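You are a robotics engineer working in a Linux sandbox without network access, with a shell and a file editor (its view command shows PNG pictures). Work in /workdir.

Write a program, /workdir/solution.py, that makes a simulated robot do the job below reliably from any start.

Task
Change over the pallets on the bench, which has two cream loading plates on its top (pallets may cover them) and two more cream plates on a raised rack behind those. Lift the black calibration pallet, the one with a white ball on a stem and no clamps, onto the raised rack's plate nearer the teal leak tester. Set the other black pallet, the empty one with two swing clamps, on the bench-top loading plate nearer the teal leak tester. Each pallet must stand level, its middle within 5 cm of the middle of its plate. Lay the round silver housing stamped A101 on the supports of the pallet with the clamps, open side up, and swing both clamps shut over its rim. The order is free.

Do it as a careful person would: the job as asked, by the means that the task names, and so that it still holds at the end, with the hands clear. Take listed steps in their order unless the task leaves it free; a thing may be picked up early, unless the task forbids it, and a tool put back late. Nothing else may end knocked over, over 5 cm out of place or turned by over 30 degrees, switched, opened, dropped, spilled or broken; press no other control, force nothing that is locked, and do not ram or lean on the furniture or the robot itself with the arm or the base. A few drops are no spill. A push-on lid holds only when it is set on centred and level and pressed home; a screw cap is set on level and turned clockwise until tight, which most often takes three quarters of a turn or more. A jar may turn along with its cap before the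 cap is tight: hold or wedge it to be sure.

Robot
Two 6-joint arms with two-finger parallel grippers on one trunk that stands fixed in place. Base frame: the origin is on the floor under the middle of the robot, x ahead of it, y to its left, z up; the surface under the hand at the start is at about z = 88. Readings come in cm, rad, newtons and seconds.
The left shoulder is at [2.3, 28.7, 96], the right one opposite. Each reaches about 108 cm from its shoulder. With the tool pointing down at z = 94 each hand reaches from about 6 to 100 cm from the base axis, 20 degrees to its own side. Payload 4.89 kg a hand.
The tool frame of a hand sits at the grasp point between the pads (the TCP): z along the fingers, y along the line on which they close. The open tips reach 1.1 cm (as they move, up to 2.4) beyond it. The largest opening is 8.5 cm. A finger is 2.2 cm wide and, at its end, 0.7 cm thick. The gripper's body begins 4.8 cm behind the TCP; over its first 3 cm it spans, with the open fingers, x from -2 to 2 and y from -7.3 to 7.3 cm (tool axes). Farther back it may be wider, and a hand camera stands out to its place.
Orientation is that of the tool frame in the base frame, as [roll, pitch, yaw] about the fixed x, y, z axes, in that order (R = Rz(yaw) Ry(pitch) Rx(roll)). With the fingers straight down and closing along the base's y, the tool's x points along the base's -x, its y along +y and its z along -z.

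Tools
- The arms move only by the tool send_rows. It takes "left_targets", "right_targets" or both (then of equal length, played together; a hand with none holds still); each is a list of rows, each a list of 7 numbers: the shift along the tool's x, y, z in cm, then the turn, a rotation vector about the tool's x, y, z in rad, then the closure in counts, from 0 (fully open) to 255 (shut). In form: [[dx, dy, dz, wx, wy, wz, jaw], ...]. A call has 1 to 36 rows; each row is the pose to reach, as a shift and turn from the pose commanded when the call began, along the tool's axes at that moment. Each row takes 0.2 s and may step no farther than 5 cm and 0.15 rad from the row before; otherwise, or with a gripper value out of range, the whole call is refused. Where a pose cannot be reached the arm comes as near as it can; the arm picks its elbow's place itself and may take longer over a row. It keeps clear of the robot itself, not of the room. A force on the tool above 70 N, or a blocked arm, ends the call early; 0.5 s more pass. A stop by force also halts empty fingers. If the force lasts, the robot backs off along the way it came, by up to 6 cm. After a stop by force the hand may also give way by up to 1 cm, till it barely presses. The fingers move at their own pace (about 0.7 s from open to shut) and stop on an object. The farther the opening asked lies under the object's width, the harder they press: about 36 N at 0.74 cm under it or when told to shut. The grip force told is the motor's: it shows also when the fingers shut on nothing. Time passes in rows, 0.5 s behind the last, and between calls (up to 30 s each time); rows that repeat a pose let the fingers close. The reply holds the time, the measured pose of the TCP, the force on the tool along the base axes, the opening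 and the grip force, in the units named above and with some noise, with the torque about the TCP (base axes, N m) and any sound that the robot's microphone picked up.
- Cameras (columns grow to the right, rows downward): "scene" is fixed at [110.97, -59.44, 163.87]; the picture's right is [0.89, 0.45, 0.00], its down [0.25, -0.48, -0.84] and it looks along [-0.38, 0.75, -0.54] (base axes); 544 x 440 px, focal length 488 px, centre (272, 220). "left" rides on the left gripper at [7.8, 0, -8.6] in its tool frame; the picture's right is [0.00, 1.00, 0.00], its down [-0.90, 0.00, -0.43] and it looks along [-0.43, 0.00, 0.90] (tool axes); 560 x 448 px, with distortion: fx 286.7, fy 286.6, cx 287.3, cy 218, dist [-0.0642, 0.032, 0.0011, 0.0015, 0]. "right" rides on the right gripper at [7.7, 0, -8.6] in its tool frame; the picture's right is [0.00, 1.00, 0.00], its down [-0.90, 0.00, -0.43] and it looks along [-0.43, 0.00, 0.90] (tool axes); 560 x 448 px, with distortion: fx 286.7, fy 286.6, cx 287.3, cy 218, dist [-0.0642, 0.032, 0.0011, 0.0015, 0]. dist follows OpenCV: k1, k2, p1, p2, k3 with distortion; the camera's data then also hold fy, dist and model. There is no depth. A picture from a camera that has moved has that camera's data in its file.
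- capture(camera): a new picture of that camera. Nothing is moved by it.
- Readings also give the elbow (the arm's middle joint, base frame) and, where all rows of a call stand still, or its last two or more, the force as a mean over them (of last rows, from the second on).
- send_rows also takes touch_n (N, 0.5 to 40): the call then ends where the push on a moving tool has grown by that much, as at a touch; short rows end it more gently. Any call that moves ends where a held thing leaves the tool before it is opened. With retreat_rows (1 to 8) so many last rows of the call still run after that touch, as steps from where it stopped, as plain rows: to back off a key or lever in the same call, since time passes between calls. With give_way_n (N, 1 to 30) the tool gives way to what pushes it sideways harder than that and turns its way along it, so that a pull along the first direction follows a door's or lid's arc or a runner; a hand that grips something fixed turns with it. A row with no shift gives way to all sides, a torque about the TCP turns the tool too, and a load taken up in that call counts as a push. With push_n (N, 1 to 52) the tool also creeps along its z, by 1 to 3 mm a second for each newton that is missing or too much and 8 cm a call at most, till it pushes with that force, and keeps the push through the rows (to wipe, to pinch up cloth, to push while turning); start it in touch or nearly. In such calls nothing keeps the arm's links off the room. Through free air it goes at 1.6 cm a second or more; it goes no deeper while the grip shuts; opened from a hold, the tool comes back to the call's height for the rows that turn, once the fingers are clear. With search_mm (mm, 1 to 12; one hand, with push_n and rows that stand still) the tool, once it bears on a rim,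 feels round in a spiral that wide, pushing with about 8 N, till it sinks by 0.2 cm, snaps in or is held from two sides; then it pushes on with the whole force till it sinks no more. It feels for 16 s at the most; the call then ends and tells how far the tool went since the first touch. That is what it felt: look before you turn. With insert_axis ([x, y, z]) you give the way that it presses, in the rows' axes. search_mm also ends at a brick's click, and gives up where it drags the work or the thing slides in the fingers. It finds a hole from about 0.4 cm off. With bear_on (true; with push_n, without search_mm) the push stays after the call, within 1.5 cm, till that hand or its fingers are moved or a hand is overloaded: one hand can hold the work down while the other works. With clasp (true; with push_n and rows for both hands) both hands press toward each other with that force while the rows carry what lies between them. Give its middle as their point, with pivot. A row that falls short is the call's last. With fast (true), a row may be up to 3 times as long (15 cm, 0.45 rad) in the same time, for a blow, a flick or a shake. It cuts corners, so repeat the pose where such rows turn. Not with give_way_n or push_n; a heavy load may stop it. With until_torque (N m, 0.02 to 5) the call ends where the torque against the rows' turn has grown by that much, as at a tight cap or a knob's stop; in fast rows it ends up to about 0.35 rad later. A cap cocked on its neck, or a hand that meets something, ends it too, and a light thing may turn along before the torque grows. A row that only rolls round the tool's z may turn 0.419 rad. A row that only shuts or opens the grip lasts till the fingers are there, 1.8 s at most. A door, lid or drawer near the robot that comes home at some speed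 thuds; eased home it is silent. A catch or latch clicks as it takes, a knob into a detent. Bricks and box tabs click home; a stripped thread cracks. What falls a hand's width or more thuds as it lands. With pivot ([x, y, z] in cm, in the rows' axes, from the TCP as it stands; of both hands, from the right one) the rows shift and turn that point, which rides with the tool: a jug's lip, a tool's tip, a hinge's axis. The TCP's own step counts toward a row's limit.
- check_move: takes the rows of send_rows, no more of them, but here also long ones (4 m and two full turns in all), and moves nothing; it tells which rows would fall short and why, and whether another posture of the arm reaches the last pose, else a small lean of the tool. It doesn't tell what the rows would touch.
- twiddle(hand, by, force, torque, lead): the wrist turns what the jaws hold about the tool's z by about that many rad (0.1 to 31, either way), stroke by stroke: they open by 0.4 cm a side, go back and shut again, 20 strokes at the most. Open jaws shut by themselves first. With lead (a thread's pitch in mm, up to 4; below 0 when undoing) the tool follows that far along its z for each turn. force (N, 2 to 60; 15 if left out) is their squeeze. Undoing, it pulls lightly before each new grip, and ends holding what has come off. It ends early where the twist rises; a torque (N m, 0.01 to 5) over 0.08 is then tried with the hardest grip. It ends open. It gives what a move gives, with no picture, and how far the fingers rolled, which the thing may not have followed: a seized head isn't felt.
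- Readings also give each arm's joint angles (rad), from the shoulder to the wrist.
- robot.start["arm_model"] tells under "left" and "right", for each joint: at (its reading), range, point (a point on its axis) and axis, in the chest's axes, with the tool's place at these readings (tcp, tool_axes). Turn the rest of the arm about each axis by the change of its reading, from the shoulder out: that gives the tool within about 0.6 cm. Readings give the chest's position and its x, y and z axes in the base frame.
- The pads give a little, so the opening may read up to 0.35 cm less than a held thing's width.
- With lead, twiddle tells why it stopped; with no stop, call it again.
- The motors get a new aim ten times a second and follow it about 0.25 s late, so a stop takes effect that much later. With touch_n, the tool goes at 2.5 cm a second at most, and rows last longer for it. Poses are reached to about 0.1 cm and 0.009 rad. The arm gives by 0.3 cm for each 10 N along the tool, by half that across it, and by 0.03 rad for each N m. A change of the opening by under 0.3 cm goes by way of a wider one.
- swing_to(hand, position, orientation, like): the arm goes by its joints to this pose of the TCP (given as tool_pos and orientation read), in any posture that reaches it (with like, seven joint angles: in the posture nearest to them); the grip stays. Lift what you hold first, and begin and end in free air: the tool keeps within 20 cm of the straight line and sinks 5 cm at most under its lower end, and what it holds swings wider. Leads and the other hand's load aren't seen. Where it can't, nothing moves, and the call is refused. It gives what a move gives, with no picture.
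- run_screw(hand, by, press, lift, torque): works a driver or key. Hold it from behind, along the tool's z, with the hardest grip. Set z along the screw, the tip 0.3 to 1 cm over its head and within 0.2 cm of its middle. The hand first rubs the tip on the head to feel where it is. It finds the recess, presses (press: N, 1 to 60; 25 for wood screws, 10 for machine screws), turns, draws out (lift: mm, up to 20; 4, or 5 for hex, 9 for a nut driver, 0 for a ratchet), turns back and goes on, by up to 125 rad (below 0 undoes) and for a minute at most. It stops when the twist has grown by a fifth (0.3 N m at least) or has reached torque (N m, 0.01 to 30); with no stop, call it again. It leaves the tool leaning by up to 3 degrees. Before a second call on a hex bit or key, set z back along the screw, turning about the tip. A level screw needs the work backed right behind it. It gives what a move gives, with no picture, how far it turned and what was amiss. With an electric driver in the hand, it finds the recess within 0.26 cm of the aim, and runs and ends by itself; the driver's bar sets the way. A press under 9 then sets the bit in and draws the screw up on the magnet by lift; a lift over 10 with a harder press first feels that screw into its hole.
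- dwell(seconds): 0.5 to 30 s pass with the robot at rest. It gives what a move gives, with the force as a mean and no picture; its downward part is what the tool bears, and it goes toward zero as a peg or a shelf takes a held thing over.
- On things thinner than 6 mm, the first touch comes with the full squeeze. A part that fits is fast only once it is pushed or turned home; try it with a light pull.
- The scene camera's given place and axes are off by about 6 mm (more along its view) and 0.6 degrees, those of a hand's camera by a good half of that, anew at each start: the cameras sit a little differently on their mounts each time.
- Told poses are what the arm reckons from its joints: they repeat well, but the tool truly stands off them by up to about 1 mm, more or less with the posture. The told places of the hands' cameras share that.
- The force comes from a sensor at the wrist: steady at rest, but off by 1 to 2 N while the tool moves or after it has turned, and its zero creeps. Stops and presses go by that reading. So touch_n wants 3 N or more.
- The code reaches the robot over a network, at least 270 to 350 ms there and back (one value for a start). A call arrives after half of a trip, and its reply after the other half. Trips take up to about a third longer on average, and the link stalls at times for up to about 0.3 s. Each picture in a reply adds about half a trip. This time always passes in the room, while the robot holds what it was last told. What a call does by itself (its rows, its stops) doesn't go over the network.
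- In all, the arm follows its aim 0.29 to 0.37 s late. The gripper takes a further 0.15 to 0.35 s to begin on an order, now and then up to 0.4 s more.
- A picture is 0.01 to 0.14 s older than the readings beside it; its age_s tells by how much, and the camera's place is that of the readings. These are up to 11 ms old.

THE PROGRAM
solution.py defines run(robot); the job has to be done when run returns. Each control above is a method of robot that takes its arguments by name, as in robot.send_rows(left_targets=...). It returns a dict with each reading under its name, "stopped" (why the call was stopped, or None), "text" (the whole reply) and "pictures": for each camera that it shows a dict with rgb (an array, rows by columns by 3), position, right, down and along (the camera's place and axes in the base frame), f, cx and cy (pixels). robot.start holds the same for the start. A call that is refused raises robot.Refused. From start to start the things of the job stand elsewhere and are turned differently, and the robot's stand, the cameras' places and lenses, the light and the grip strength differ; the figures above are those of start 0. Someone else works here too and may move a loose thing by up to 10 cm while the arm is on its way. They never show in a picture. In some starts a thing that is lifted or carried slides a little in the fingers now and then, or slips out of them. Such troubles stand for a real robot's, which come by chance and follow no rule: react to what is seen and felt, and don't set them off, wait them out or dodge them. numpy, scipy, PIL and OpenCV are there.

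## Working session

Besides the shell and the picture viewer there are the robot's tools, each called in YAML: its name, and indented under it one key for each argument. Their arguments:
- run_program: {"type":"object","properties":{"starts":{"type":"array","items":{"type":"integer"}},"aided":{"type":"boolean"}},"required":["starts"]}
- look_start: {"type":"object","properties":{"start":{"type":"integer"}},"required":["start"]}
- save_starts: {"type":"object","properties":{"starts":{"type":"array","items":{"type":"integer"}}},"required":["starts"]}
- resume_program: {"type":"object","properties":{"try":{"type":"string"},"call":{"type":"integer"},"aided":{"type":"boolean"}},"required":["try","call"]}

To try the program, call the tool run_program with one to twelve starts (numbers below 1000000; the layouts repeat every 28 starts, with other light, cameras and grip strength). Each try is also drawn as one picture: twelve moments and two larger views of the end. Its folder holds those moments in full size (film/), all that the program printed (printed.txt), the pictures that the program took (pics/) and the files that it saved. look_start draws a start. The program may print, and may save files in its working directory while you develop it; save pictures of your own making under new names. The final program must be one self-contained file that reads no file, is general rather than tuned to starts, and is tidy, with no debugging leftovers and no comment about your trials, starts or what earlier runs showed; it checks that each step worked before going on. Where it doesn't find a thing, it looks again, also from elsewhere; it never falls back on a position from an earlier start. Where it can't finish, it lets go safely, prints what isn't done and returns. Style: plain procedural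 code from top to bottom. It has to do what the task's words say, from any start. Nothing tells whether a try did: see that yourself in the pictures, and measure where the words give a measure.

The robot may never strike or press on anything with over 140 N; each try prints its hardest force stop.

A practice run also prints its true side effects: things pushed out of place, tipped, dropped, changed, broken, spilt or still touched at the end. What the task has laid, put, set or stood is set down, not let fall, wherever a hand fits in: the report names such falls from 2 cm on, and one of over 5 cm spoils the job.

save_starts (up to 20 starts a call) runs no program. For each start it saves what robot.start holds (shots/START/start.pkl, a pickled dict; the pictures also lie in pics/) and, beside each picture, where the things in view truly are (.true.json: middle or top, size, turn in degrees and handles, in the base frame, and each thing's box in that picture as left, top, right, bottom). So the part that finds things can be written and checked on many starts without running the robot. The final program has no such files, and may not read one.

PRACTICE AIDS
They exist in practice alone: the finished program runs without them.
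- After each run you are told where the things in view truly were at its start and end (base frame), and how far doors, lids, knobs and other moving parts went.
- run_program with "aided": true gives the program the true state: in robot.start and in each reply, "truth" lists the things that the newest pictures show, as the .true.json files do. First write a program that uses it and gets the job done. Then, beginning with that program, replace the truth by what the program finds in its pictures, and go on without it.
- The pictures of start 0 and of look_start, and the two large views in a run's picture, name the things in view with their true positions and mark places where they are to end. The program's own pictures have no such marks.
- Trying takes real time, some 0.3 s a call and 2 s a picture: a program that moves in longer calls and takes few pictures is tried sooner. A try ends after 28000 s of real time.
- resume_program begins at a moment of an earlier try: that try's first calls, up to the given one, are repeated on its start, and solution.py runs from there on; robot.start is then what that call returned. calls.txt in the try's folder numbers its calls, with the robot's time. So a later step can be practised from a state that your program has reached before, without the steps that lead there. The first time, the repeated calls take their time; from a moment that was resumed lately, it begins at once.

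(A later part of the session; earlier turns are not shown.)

View /workdir/tmp/z.png

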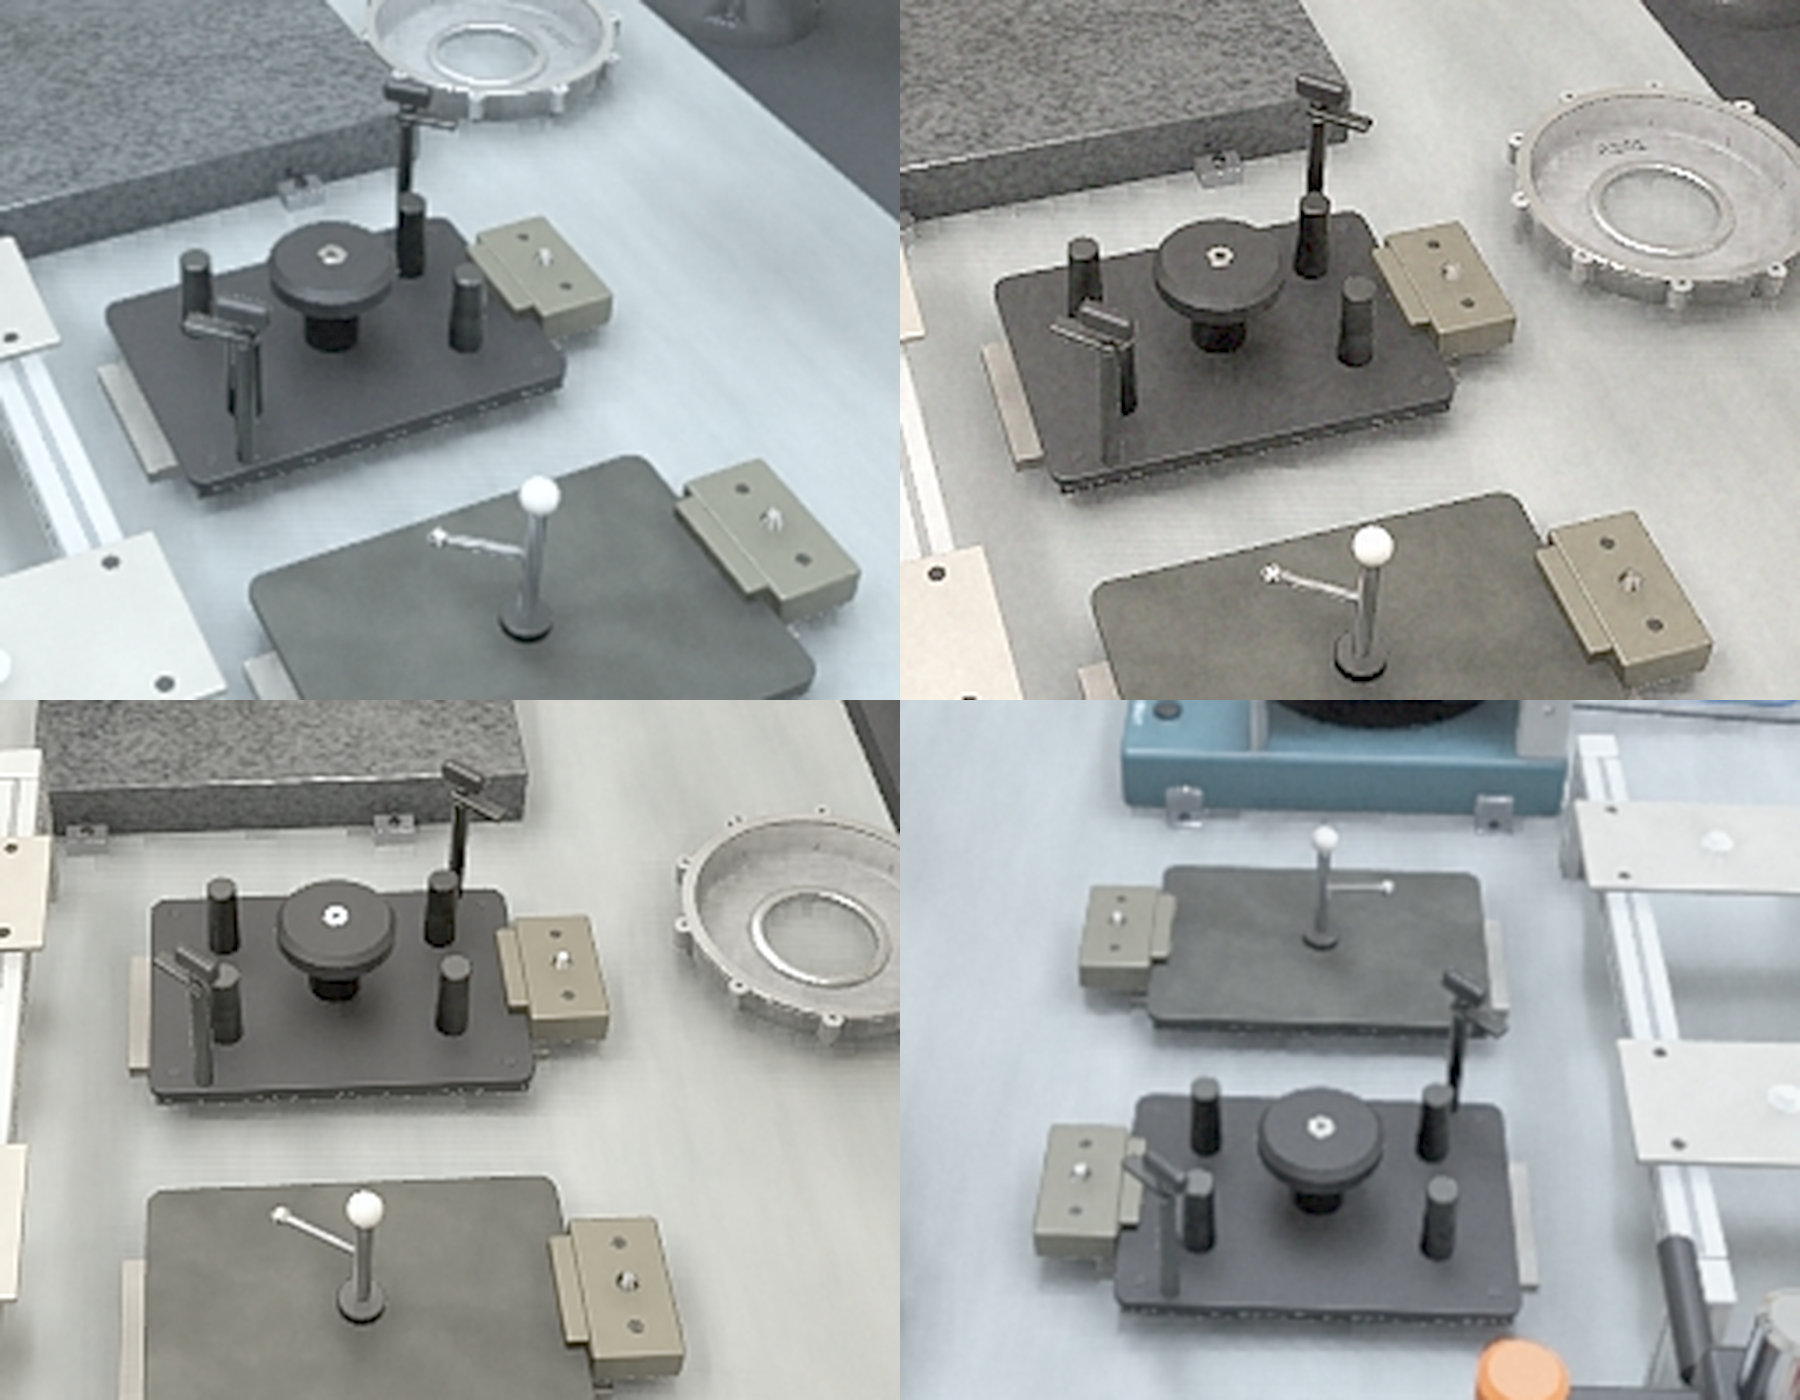

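```bash
cd /workdir; mkdir -p dev; cat > dev/base.py <<'E'
import numpy as np, cv2, pickle
from scipy.spatial.transform import Rotation as Rot

class S: pass
def init(robot):
    S.robot=robot; S.last=robot.start; S.cmd={}; S.jaw={}; S.pics=[]
    for h in ('left','right'):
        S.cmd[h]=meas(h); S.jaw[h]=0 if S.last[h+'_grip_force']<2 and S.last[h+'_grip_width']>8 else (255 if S.last[h+'_grip_force']>=2 else jaw_for(S.last[h+'_grip_width']))
def jaw_for(w): return float(np.clip(255*(1-w/8.5),0,255))
def meas(h):
    return np.array(S.last[h+'_tool_pos'],float), Rot.from_euler('xyz',S.last[h+'_orientation']).as_matrix()
def ori(yaw=0.,lean=0.,roll=0.):
    "degrees; yaw 0: camera toward robot; lean>0: fingers point forward"
    return Rot.from_euler('z',yaw,degrees=True).as_matrix()@Rot.from_euler('y',-lean,degrees=True).as_matrix()@np.diag([-1.,1,-1])@Rot.from_euler('z',roll,degrees=True).as_matrix()
def show(h,tag=''):
    r=S.last
    print(tag,h,'t',r['clock'],'p',r[h+'_tool_pos'],'o',r[h+'_orientation'],'F',r[h+'_ft_force'],'T',r[h+'_torque'],'w',r[h+'_grip_width'],r[h+'_grip_force'],'q',r[h+'_joint angles'],'STOP' if r['stopped'] else '',r['stopped'] or '')
def move(h,p=None,R=None,jaw=None,step=4.,turn=.13,hold=0,**kw):
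    p0,R0=S.cmd[h]
    p=p0 if p is None else np.array(p,float); R=R0 if R is None else R
    if jaw is not None: S.jaw[h]=jaw
    w=Rot.from_matrix(R0.T@R).as_rotvec()
    n=max(1,int(np.ceil(max(np.linalg.norm(p-p0)/step,np.linalg.norm(w)/turn))))
    poses=[(p0+(p-p0)*k/n,R0@Rot.from_rotvec(w*k/n).as_matrix()) for k in range(1,n+1)]+[(p,R)]*hold
    while poses:
        ch,poses=poses[:36],poses[36:]
        a,A=S.cmd[h]
        rows=[[*map(float,A.T@(q-a)),*map(float,Rot.from_matrix(A.T@Q).as_rotvec()),S.jaw[h]] for q,Q in ch]
        S.last=S.robot.send_rows(**{h+'_targets':rows},**kw)
        if S.last['stopped'] or 'push_n' in kw or 'give_way_n' in kw:
            S.cmd[h]=meas(h); break
        S.cmd[h]=ch[-1]
    show(h,'move')
    return S.last
def snap(c,name=None):
    r=S.robot.capture(camera=c)
    p=r['pictures'][c]; p['truth']=r.get('truth'); p['name']=name; p['cam']=c
    S.pics.append(p); pickle.dump(S.pics,open('pics.pkl','wb'))
    return r
def truth():
    r=S.robot.capture(camera='scene')
    t=r['truth']
    if isinstance(t,dict): t=t['things']
    return {x['name']:x for x in t}
E
cat > dev/e1.py <<'E'
def run(robot):
    init(robot)
    print(robot.start.keys()); print(robot.start['truth'])
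    r=move('right',[35,-30,125]); print(r['text']); print(r.keys(), r.get('pictures',{}).keys())
    h='left'
    move(h,[42,2,112],ori()); r=snap(h,'housing top'); print(r['text'],r.keys())
    move(h,[38,2,103],ori(0,-25)); snap(h,'housing top2')
    move(h,[60,2.5,115],ori()); snap(h,'fix')
    move(h,[74,2.5,112],ori(0,-25)); snap(h,'fix top')
    move(h,[80,2.5,118],ori(0,-10)); snap(h,'fix top')
    move(h,[74,27.5,112],ori(0,-25)); snap(h,'cal top')
    move(h,[90,27.5,122],ori(0,15)); snap(h,'rack')
    move(h,[100,27.5,118],ori(0,25)); snap(h,'rack')
    move(h,[60,15,115],ori(0,25))
    move(h,[52,15,106],ori(0,50)); snap(h,'side')
    move(h,[56,2.5,107],ori(0,60)); snap(h,'side fix')
    move(h,[58,27.5,106],ori(0,60)); snap(h,'side cal')
    move(h,[50,27.5,115],ori(0,0))
    move(h,[38,20,115],ori(-90,0))
    move(h,[38,18,102],ori(-90,45)); snap(h,'side housing')
    move(h,[38,20,115],ori(-90,0))
    for j in (50,100,150,200,230,255):
        move(h,jaw=j)
    snap(h,'shut')
E
cat dev/base.py dev/e1.py > solution.py
```

```text
(no output)
```

run_program:
  starts: [0]
  aided: true

```text
start 0: the program ran to its end; ended at 57 s after 36 calls; force stops 0; side effects: none; picture: runs/002_start0/film.png
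truly, at the start (base frame, cm): calibration pallet middle [67.9, 27.5, 95.3], turned -90.0 degrees; left buffer slot top [102.8, 27.5, 101.0], turned -90.0 degrees; fixture pallet middle [67.9, 2.5, 94.7], turned -90.0 degrees; left loading station top [70.5, 27.5, 89.2], turned -90.0 degrees; cast housing middle [37.5, 2.0, 89.7], turned -180.0 degrees; seat of pallet twenty-two top [70.5, 2.5, 96.7], turned -90.0 degrees; left swing clamp of pallet twenty-two middle [79.7, 10.2, 101.6], turned to 95.0 degrees (shut 0.0, open 95.0); right swing clamp of pallet twenty-two middle [61.3, -5.2, 101.6], turned to 95.0 degrees (shut 0.0, open 95.0); probe plunger middle [78.0, -30.0, 104.2], slid to -0.0 (shut 0.0, open 6.0); probe carriage middle [84.1, -29.8, 114.7], slid to 0.0 (shut 0.0, open 9.0)
truly, at the end (base frame, cm): calibration pallet middle [67.9, 27.5, 95.3], turned -90.0 degrees; left buffer slot top [102.8, 27.5, 101.0], turned -90.0 degrees; fixture pallet middle [67.9, 2.5, 94.7], turned -90.0 degrees; left loading station top [70.5, 27.5, 89.2], turned -90.0 degrees; cast housing middle [37.5, 2.0, 89.7], turned -180.0 degrees; seat of pallet twenty-two top [70.5, 2.5, 96.7], turned -90.0 degrees; left swing clamp of pallet twenty-two middle [79.7, 10.2, 101.6], turned to 95.0 degrees (shut 0.0, open 95.0); right swing clamp of pallet twenty-two middle [61.3, -5.2, 101.6], turned to 95.0 degrees (shut 0.0, open 95.0)
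truly, parts that move: left swing clamp of pallet twenty-two turns from 0 (shut) to 95 (open) degrees: 95 at the start, 95 to 95 on the way, 95 at the end; right swing clamp of pallet twenty-two turns from 0 (shut) to 95 (open) degrees: 95 at the start, 95 to 95 on the way, 95 at the end; probe plunger slides from 0 (shut) to 60 (open) mm: -0 at the start, -0 to -0 on the way, -0 at the end; probe carriage slides from 0 (shut) to 90 (open) mm: 0 at the start, 0 to 0 on the way, 0 at the end; lid latch turns from 0 (shut) to 95 (open) degrees: 0 at the start, 0 to 0 on the way, 0 at the end; tester reset button slides from 0 (shut) to 3 (open) mm: -0 at the start, -0 to -0 on the way, -0 at the end; leak test button slides from 0 (shut) to 3 (open) mm: -0 at the start, -0 to -0 on the way, -0 at the end; leak tester lid turns from 0 (shut) to 100 (open) degrees: -0 at the start, -0 to -0 on the way, -0 at the end
 [0.09, -0.09, 0.05] w 8.51 0.0 q [0.01, 0.679, 0.0, 0.824, 1.888, 1.569, 0.012]  
move left t 26.2 p [49.94, 15.13, 112.11] o [-3.135, 0.393, -3.138] F [-0.2, -0.5, -1.1] T [0.11, -0.1, 0.06] w 8.51 0.2 q [0.346, -0.145, 0.0, 1.901, 2.129, 1.696, 0.325]  
move left t 28.1 p [41.51, 15.11, 103.59] o [-3.129, 0.827, -3.127] F [0.2, 0.1, -1.0] T [0.04, -0.12, 0.05] w 8.51 0.1 q [0.559, -0.208, 0.0, 2.45, 2.99, 1.969, 0.408]  
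move left t 30.5 p [45.57, 2.58, 104.39] o [-3.131, 0.993, -3.129] F [-0.6, -0.1, -1.9] T [0.06, -0.3, 0.07] w 8.51 0.1 q [0.806, 0.168, 0.0, 2.183, 3.166, 2.22, 0.525]  
move left t 33.6 p [47.49, 27.57, 103.23] o [-3.128, 0.995, -3.129] F [0.3, -0.1, -1.8] T [0.07, -0.24, 0.08] w 8.51 0.0 q [0.044, -0.229, 0.0, 2.646, 3.41, 1.602, 0.03]  
move left t 37.0 p [39.97, 27.62, 112.71] o [-3.134, -0.044, -3.141] F [0.3, -0.3, 0.3] T [0.04, 0.05, -0.01] w 8.51 0.0 q [0.024, -0.332, 0.0, 1.874, 1.499, 1.564, 0.023]  
move left t 40.8 p [27.98, 20.1, 113.25] o [-3.095, 0.002, 1.569] F [-0.6, 0.7, 1.0] T [-0.13, 0.05, -0.08] w 8.51 0.1 q [0.323, -0.492, 0.0, 1.95, 1.414, 1.555, -1.251]  
move left t 43.2 p [27.44, 18.06, 100.26] o [-3.07, 0.789, 1.619] F [-0.3, -0.7, 0.3] T [0.07, 0.08, -0.01] w 8.51 0.0 q [-0.319, -0.75, 0.0, 2.485, 1.382, 0.846, -2.005]  
move left t 46.1 p [27.99, 20.06, 113.26] o [-3.094, 0.007, 1.571] F [-0.3, 0.1, 0.5] T [-0.04, 0.1, -0.09] w 8.51 0.0 q [0.319, -0.494, 0.0, 1.951, 1.415, 1.55, -1.251]  
move left t 47.9 p [27.99, 20.05, 113.25] o [-3.094, 0.007, 1.571] F [-0.3, -0.2, 0.8] T [0.01, 0.09, -0.09] w 6.84 0.1 q [0.319, -0.494, 0.0, 1.951, 1.415, 1.55, -1.253]  
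move left t 49.6 p [27.99, 20.05, 113.25] o [-3.094, 0.007, 1.571] F [-0.1, -0.4, 0.7] T [0.03, 0.12, -0.09] w 5.24 0.0 q [0.319, -0.494, 0.0, 1.951, 1.415, 1.55, -1.253]  
move left t 51.2 p [27.99, 20.06, 113.25] o [-3.094, 0.007, 1.571] F [-0.2, -0.3, 0.7] T [0.02, 0.11, -0.09] w 3.53 0.1 q [0.319, -0.494, 0.0, 1.951, 1.415, 1.55, -1.253]  
move left t 52.8 p [27.99, 20.05, 113.25] o [-3.094, 0.007, 1.571] F [-0.1, -0.1, 0.7] T [-0.01, 0.12, -0.09] w 1.84 0.1 q [0.319, -0.494, 0.0, 1.951, 1.415, 1.55, -1.253]  
move left t 54.5 p [27.99, 20.05, 113.25] o [-3.094, 0.007, 1.571] F [0.2, -0.2, 0.8] T [-0.01, 0.17, -0.1] w 0.88 0.1 q [0.319, -0.494, 0.0, 1.951, 1.415, 1.55, -1.253]  
move left t 56.3 p [27.99, 20.05, 113.25] o [-3.094, 0.007, 1.571] F [-0.4, -0.4, 0.4] T [0.03, 0.08, -0.09] w 0.0 28.7 q [0.319, -0.494, 0.0, 1.951, 1.415, 1.55, -1.253]
```

```bash
cd /workdir; ls runs/002_start0 runs/002_start0/pics; cut -c1-400 runs/002_start0/printed.txt | head -70; cat runs/002_start0/calls.txt | cut -c1-300
```

```text
runs/002_start0:
calls.txt
film
film.png
pics
pics.pkl
printed.txt
solution.py

runs/002_start0/pics:
000_left.json
000_left.png
000_right.json
000_right.png
000_scene.json
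000_scene.png
003_left.json
003_left.png
006_left.json
006_left.png
009_left.json
009_left.png
011_left.json
011_left.png
013_left.json
013_left.png
016_left.json
016_left.png
018_left.json
018_left.png
021_left.json
021_left.png
025_left.json
025_left.png
027_left.json
027_left.png
030_left.json
030_left.png
035_left.json
035_left.png
046_left.json
046_left.png
dict_keys(['stopped', 'text', 'clock', 'left_tool_pos', 'left_orientation', 'left_ft_force', 'left_torque', 'left_grip_width', 'left_grip_force', 'left_joint angles', 'left_elbow', 'right_tool_pos', 'right_orientation', 'right_ft_force', 'right_torque', 'right_grip_width', 'right_grip_force', 'right_joint angles', 'right_elbow', 'chest position', 'chest axes', 'truth', 'pictures', 'arm_model'])
[{'name': 'calibration pallet', 'centre': [67.9, 27.5, 95.3], 'size': [17.6, 30.3, 12.2], 'yaw': -90.0, 'tilt': 0, 'foot_top_z': [89.2, 101.4], 'handles': [[55.3, 27.5, 90.9]]}, {'name': 'left buffer slot', 'top': [102.8, 27.5, 101.0], 'size': [20.0, 28.0], 'yaw': -90.0}, {'name': 'fixture pallet', 'centre': [67.9, 2.5, 94.7], 'size': [17.6, 30.3, 10.9], 'yaw': -90.0, 'tilt': 0, 'foot_top_z': [89.
move right t 2.1 p [34.96, -29.94, 124.95] o [3.138, 0.003, 3.141] F [-1.0, 0.7, 0.1] T [-0.12, -0.12, 0.03] w 8.51 0.1 q [-0.051, -0.44, 0.0, 1.627, 1.19, 1.567, -0.051]  
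clock: 2.1
left_tool_pos: [32.88, 20.57, 130.98]
left_orientation: [3.142, 0.0, 3.142]
left_ft_force: [0.0, -0.6, -0.4]
left_torque: [0.07, 0.01, 0.0]
left_grip_width: 8.51
left_grip_force: 0.0
left_joint angles: [0.272, -0.305, 0.0, 1.381, 1.073, 1.571, 0.272]
left_elbow: [-6.5, 44.82, 136.5]
right_tool_pos: [34.96, -29.94, 124.95]
right_orientation: [3.138, 0.003, 3.141]
right_ft_force: [-1.0, 0.7, 0.1]
right_torque: [-0.12, -0.12, 0.03]
right_grip_width: 8.51
right_grip_force: 0.1
right_joint angles: [-0.051, -0.44, 0.0, 1.627, 1.19, 1.567, -0.051]
right_elbow: [-12.11, -40.39, 134.4]
right joints allow a turn about the tool's z of: [2.967, -2.967]
chest position: [-0.03, 0.01, 96.0]
chest axes: [[1.0, -0.0001, 0.0001], [0.0001, 1.0, 0.0], [-0.0001, 0.0, 1.0]]
dict_keys(['stopped', 'text', 'clock', 'left_tool_pos', 'left_orientation', 'left_ft_force', 'left_torque', 'left_grip_width', 'left_grip_force', 'left_joint angles', 'left_elbow', 'right_tool_pos', 'right_orientation', 'right_ft_force', 'right_torque', 'right_grip_width', 'right_grip_force', 'right_joint angles', 'right_elbow', "right joints allow a turn about the tool's z of", 'chest position', 
move left t 4.8 p [41.96, 1.99, 111.94] o [3.138, -0.002, -3.142] F [0.8, -0.5, -0.7] T [0.05, 0.12, 0.01] w 8.51 0.1 q [0.588, 0.072, 0.0, 1.555, 1.623, 1.573, 0.586]  
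taken dict_keys(['stopped', 'text', 'taken', 'truth', 'pictures'])
move left t 7.2 p [38.01, 1.99, 103.04] o [-3.142, -0.435, 3.14] F [0.3, -0.2, 0.7] T [0.0, 0.0, -0.02] w 8.51 0.1 q [0.527, 0.215, 0.0, 1.583, 1.415, 1.358, 0.483]  
move left t 10.2 p [60.02, 2.49, 114.98] o [-3.14, -0.004, 3.138] F [0.1, -0.3, -0.3] T [0.03, 0.0, 0.01] w 8.51 0.0 q [0.429, 0.401, 0.0, 1.065, 1.464, 1.569, 0.426]  
move left t 12.5 p [69.21, 2.55, 112.88] o [-3.138, -0.287, -3.142] F [0.2, -0.8, -0.3] T [0.1, 0.05, -0.03] w 8.51 0.0 q [0.346, 0.997, 0.0, 0.049, 0.777, 1.473, 0.333]  
move left t 14.3 p [70.12, 2.71, 114.31] o [-3.136, -0.223, 3.14] F [-0.5, -0.4, 0.0] T [0.03, -0.05, -0.02] w 8.51 0.2 q [0.344, 0.993, 0.0, 0.021, 0.805, 1.491, 0.335]  
move left t 17.4 p [63.78, 27.64, 108.41] o [-3.129, -0.48, 3.138] F [0.7, -0.3, 0.5] T [0.03, 0.06, -0.06] w 8.51 0.0 q [0.01, 0.518, 0.0, 1.012, 1.051, 1.557, 0.007]  
move left t 20.3 p [80.27, 27.72, 117.65] o [-3.135, 0.209, -3.14] F [0.4, 0.2, -0.7] T [-0.02, -0.01, 0.01] w 8.51 0.1 q [0.01, 0.513, 0.0, 0.897, 1.621, 1.567, 0.012]  
move left t 22.5 p [90.04, 27.62, 113.13] o [-3.135, 0.387, -3.14] F [0.0, -0.6, -1.3] T [0.09, -0.09, 0.05] w 8.51 0.0 q [0.01, 0.679, 0.0, 0.824, 1.888, 1.569, 0.012]  
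move left t 26.2 p [49.94, 15.13, 112.11] o [-3.135, 0.393, -3.138] F [-0.2, -0.5, -1.1] T [0.11, -0.1, 0.06] w 8.51 0.2 q [0.346, -0.145, 0.0, 1.901, 2.129, 1.696, 0.325]  
move left t 28.1 p [41.51, 15.11, 103.59] o [-3.129, 0.827, -3.127] F [0.2, 0.1, -1.0] T [0.04, -0.12, 0.05] w 8.51 0.1 q [0.559, -0.208, 0.0, 2.45, 2.99, 1.969, 0.408]  
move left t 30.5 p [45.57, 2.58, 104.39] o [-3.131, 0.993, -3.129] F [-0.6, -0.1, -1.9] T [0.06, -0.3, 0.07] w 8.51 0.1 q [0.806, 0.168, 0.0, 2.183, 3.166, 2.22, 0.525]  
move left t 33.6 p [47.49, 27.57, 103.23] o [-3.128, 0.995, -3.129] F [0.3, -0.1, -1.8] T [0.07, -0.24, 0.08] w 8.51 0.0 q [0.044, -0.229, 0.0, 2.646, 3.41, 1.602, 0.03]  
move left t 37.0 p [39.97, 27.62, 112.71] o [-3.134, -0.044, -3.141] F [0.3, -0.3, 0.3] T [0.04, 0.05, -0.01] w 8.51 0.0 q [0.024, -0.332, 0.0, 1.874, 1.499, 1.564, 0.023]  
move left t 40.8 p [27.98, 20.1, 113.25] o [-3.095, 0.002, 1.569] F [-0.6, 0.7, 1.0] T [-0.13, 0.05, -0.08] w 8.51 0.1 q [0.323, -0.492, 0.0, 1.95, 1.414, 1.555, -1.251]  
move left t 43.2 p [27.44, 18.06, 100.26] o [-3.07, 0.789, 1.619] F [-0.3, -0.7, 0.3] T [0.07, 0.08, -0.01] w 8.51 0.0 q [-0.319, -0.75, 0.0, 2.485, 1.382, 0.846, -2.005]  
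move left t 46.1 p [27.99, 20.06, 113.26] o [-3.094, 0.007, 1.571] F [-0.3, 0.1, 0.5] T [-0.04, 0.1, -0.09] w 8.51 0.0 q [0.319, -0.494, 0.0, 1.951, 1.415, 1.55, -1.251]  
move left t 47.9 p [27.99, 20.05, 113.25] o [-3.094, 0.007, 1.571] F [-0.3, -0.2, 0.8] T [0.01, 0.09, -0.09] w 6.84 0.1 q [0.319, -0.494, 0.0, 1.951, 1.415, 1.55, -1.253]  
move left t 49.6 p [27.99, 20.05, 113.25] o [-3.094, 0.007, 1.571] F [-0.1, -0.4, 0.7] T [0.03, 0.12, -0.09] w 5.24 0.0 q [0.319, -0.494, 0.0, 1.951, 1.415, 1.55, -1.253]  
move left t 51.2 p [27.99, 20.06, 113.25] o [-3.094, 0.007, 1.571] F [-0.2, -0.3, 0.7] T [0.02, 0.11, -0.09] w 3.53 0.1 q [0.319, -0.494, 0.0, 1.951, 1.415, 1.55, -1.253]  
move left t 52.8 p [27.99, 20.05, 113.25] o [-3.094, 0.007, 1.571] F [-0.1, -0.1, 0.7] T [-0.01, 0.12, -0.09] w 1.84 0.1 q [0.319, -0.494, 0.0, 1.951, 1.415, 1.55, -1.253]  
move left t 54.5 p [27.99, 20.05, 113.25] o [-3.094, 0.007, 1.571] F [0.2, -0.2, 0.8] T [-0.01, 0.17, -0.1] w 0.88 0.1 q [0.319, -0.494, 0.0, 1.951, 1.415, 1.55, -1.253]  
move left t 56.3 p [27.99, 20.05, 113.25] o [-3.094, 0.007, 1.571] F [-0.4, -0.4, 0.4] T [0.03, 0.08, -0.09] w 0.0 28.7 q [0.319, -0.494, 0.0, 1.951, 1.415, 1.55, -1.253]  
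1 2.1 s send_rows
2 4.8 s send_rows
3 5.1 s capture
4 7.2 s send_rows
5 7.6 s capture
6 10.2 s send_rows
7 10.5 s capture
8 12.5 s send_rows
9 12.9 s capture
10 14.3 s send_rows
11 14.7 s capture
12 17.4 s send_rows
13 17.7 s capture
14 20.3 s send_rows
15 20.7 s capture
16 22.5 s send_rows
17 22.8 s capture
18 26.2 s send_rows
19 28.1 s send_rows
20 28.4 s capture
21 30.5 s send_rows
22 30.9 s capture
23 33.6 s send_rows
24 34.0 s capture
25 37.0 s send_rows
26 40.8 s send_rows
27 43.2 s send_rows
28 43.5 s capture
29 46.1 s send_rows
30 47.9 s send_rows
31 49.6 s send_rows
32 51.2 s send_rows
33 52.8 s send_rows
34 54.5 s send_rows
35 56.3 s send_rows
36 56.7 s capture
```

```bash
cd /workdir; cat > dev/mont.py <<'E'
import sys,pickle,numpy as np
from PIL import Image,ImageDraw
def mont(ims,out,cols=4,scale=1,gamma=.7,labels=None):
    w=int(max(i.shape[1] for i in ims)*scale);h=int(max(i.shape[0] for i in ims)*scale)
    rows=(len(ims)+cols-1)//cols
    M=Image.new('RGB',(w*min(cols,len(ims)),h*rows))
    for k,a in enumerate(ims):
        im=Image.fromarray(a).convert('RGB').resize((int(a.shape[1]*scale),int(a.shape[0]*scale)),Image.BICUBIC).point(lambda v:255*(v/255)**gamma)
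        ImageDraw.Draw(im).text((3,3),str(labels[k] if labels else k),fill=(255,0,0))
        M.paste(im,(w*(k%cols),h*(k//cols)))
    M.save(out)
if __name__=='__main__':
    P=pickle.load(open(sys.argv[1]+'/pics.pkl','rb'))
    cols=int(sys.argv[2]); sc=float(sys.argv[3]); idx=list(map(int,sys.argv[4:])) or list(range(len(P)))
    mont([P[i]['rgb'] for i in idx],'tmp/m.png',cols,sc,labels=[f"{i} {P[i].get('name')}" for i in idx])
E
python3 dev/mont.py runs/002_start0 4 0.9 0 1 2 3 4 5 6 7 8 9 10 11
```

```text
(no output)
```

View /workdir/tmp/m.png

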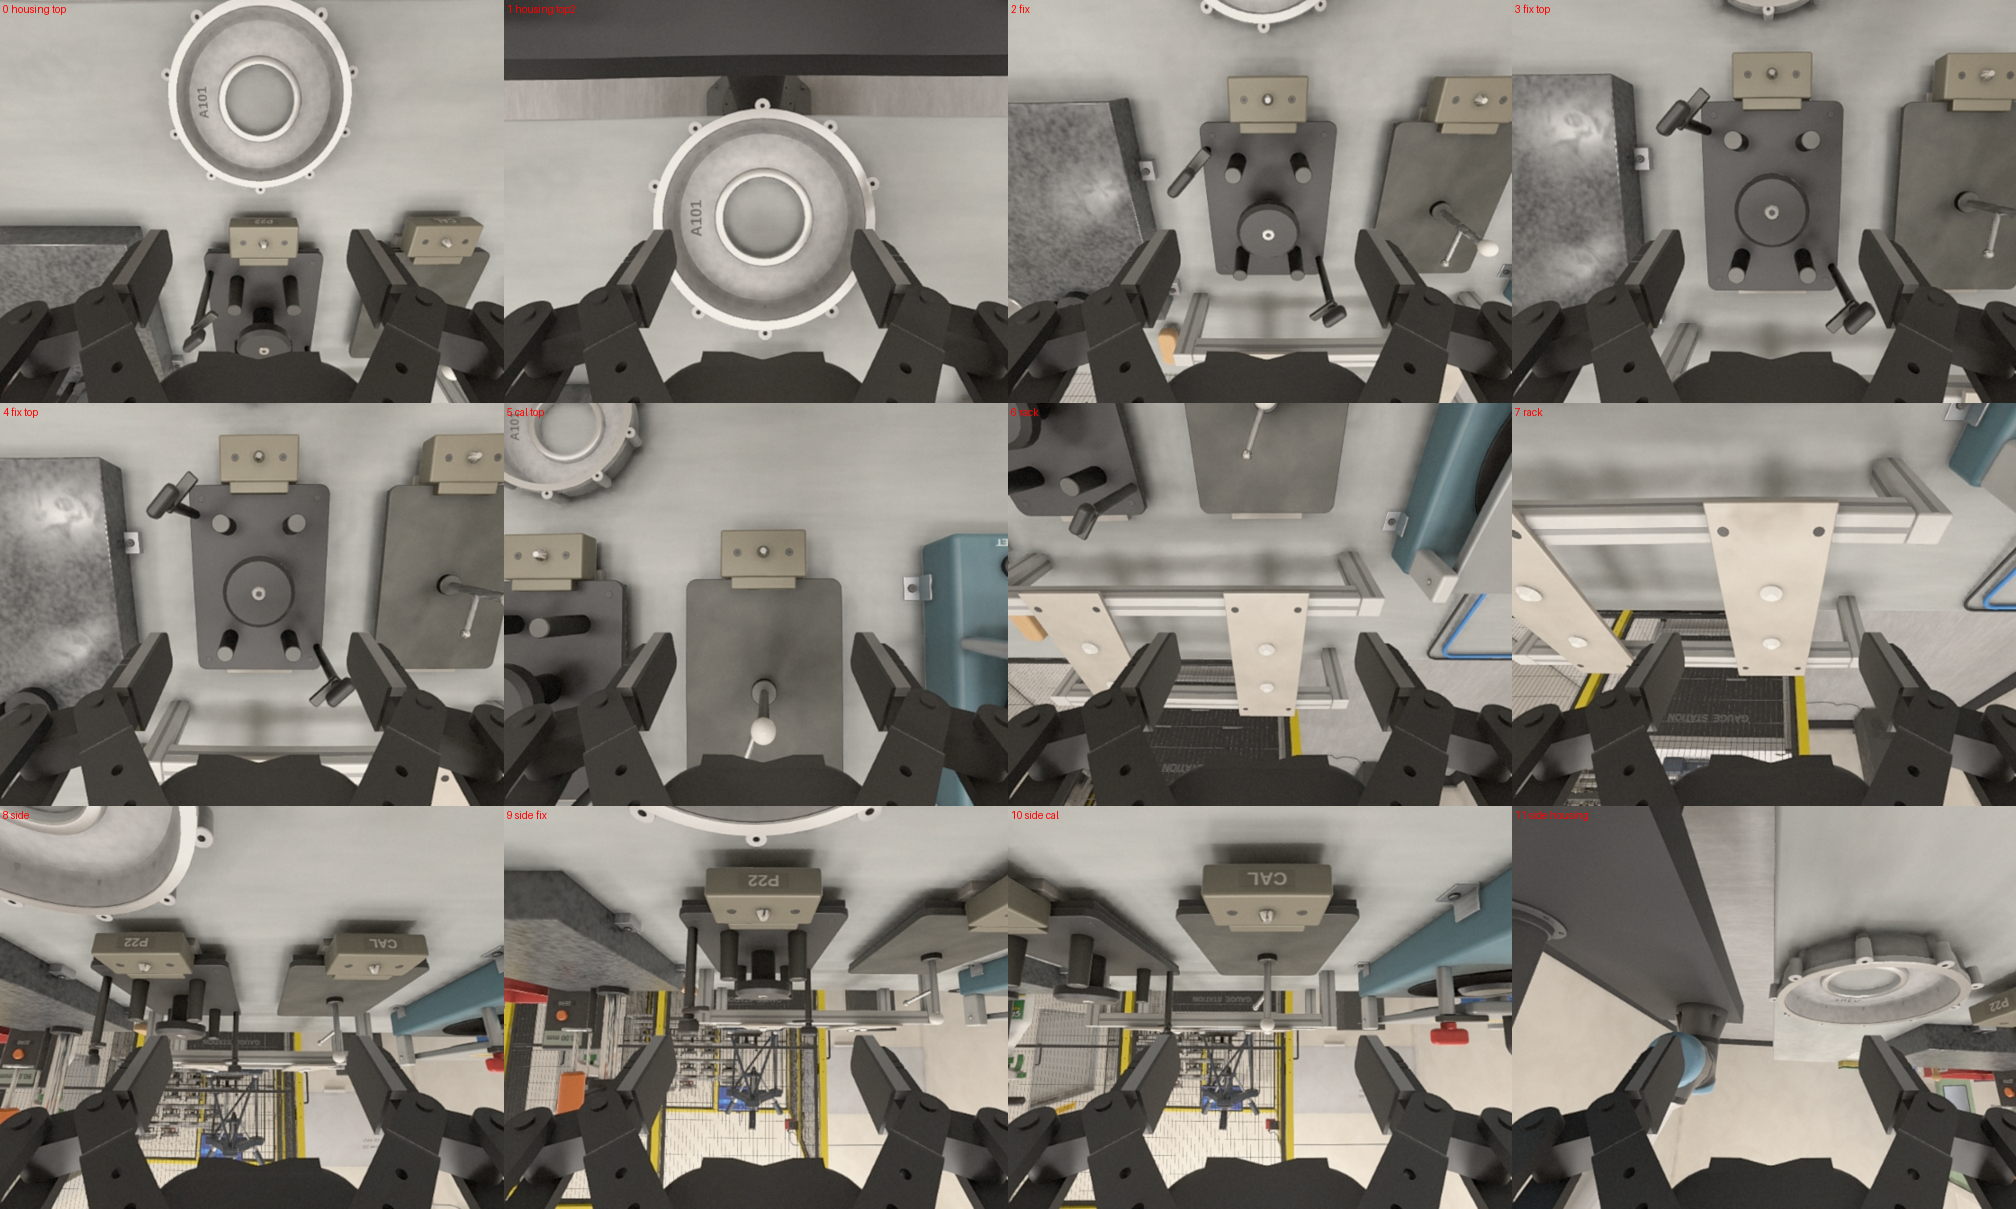

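```bash
cd /workdir; cat > dev/vis.py <<'E'
import numpy as np,cv2,pickle
from PIL import Image,ImageDraw
def project(pic,P):
    d=np.asarray(P,float)-pic['position']
    z=d@pic['along']; z=np.where(z>1e-3,z,1e-3)
    x=d@pic['right']/z; y=d@pic['down']/z
    if 'dist' in pic:
        k1,k2,p1,p2,k3=pic['dist']; r2=x*x+y*y; g=1+r2*(k1+r2*(k2+r2*k3))
        x,y=x*g+2*p1*x*y+p2*(r2+2*x*x), y*g+p1*(r2+2*y*y)+2*p2*x*y
    return np.stack([pic['cx']+pic['f']*x,pic['cy']+pic.get('fy',pic['f'])*y],-1)
def ray(pic,uv):
    K=np.array([[pic['f'],0,pic['cx']],[0,pic.get('fy',pic['f']),pic['cy']],[0,0,1]])
    x,y=cv2.undistortPoints(np.array([[uv]],float),K,np.array(pic.get('dist',np.zeros(5))))[0,0]
    d=x*pic['right']+y*pic['down']+pic['along']; return d/np.linalg.norm(d)
def tri(obs):
    A=np.zeros((3,3));b=np.zeros(3)
    for pic,uv in obs:
        d=ray(pic,uv);M=np.eye(3)-np.outer(d,d);A+=M;b+=M@pic['position']
    return np.linalg.solve(A,b)
def plane(pic,o,u,v,ur,vr,s=30,gamma=.6,grid=True):
    a=np.arange(ur[0],ur[1],1/s);b=np.arange(vr[0],vr[1],1/s)
    A,B=np.meshgrid(a,b)
    P=np.array(o,float)+A[...,None]*np.array(u,float)+B[...,None]*np.array(v,float)
    uv=project(pic,P).astype(np.float32)
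    im=cv2.remap(pic['rgb'],uv[...,0],uv[...,1],cv2.INTER_CUBIC)
    im=Image.fromarray((255*(im/255)**gamma).astype(np.uint8)); D=ImageDraw.Draw(im)
    if grid:
      for i in range(int(np.ceil(ur[0])),int(ur[1])+1):
        D.text(((i-ur[0])*s,0),str(i),fill=(255,0,0))
        for j in range(int(np.ceil(vr[0])),int(vr[1])+1):
            x,y=(i-ur[0])*s,(j-vr[0])*s
            D.rectangle([x-1,y-1,x,y],fill=(255,0,0) if i%5 and j%5 else (0,0,255))
      for j in range(int(np.ceil(vr[0])),int(vr[1])+1): D.text((0,(j-vr[0])*s),str(j),fill=(255,0,0))
    return np.array(im)
def top(pic,z,xr,yr,s=30,o=(0,0),**k): return plane(pic,[o[0],o[1],z],[0,1,0],[1,0,0],yr,xr,s,**k)
def load(d): return pickle.load(open(d+'/pics.pkl','rb'))
E
cat > tmp/a.py <<'E'
import sys; sys.path.insert(0,'dev')
from vis import *; from mont import mont
P=load('runs/002_start0')
o=(70.5,2.5)
mont([top(P[3],z,(-20,15),(-12,12),27,o) for z in (92.2,97.5,102.5)],'tmp/m.png',3,gamma=1)
mont([plane(P[9],[70.5,2.5,0],[0,1,0],[0,0,-1],(-12,12),(-105,-86),40),plane(P[10],[70.5,27.5,0],[0,1,0],[0,0,-1],(-12,12),(-105,-86),40),
plane(P[9],[61.6,2.5,0],[0,1,0],[0,0,-1],(-12,12),(-105,-86),40),plane(P[10],[52.75,27.5,0],[0,1,0],[0,0,-1],(-12,12),(-105,-86),40)],'tmp/m2.png',2,gamma=1)
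E
python3 tmp/a.py
```

```text
(no output)
```

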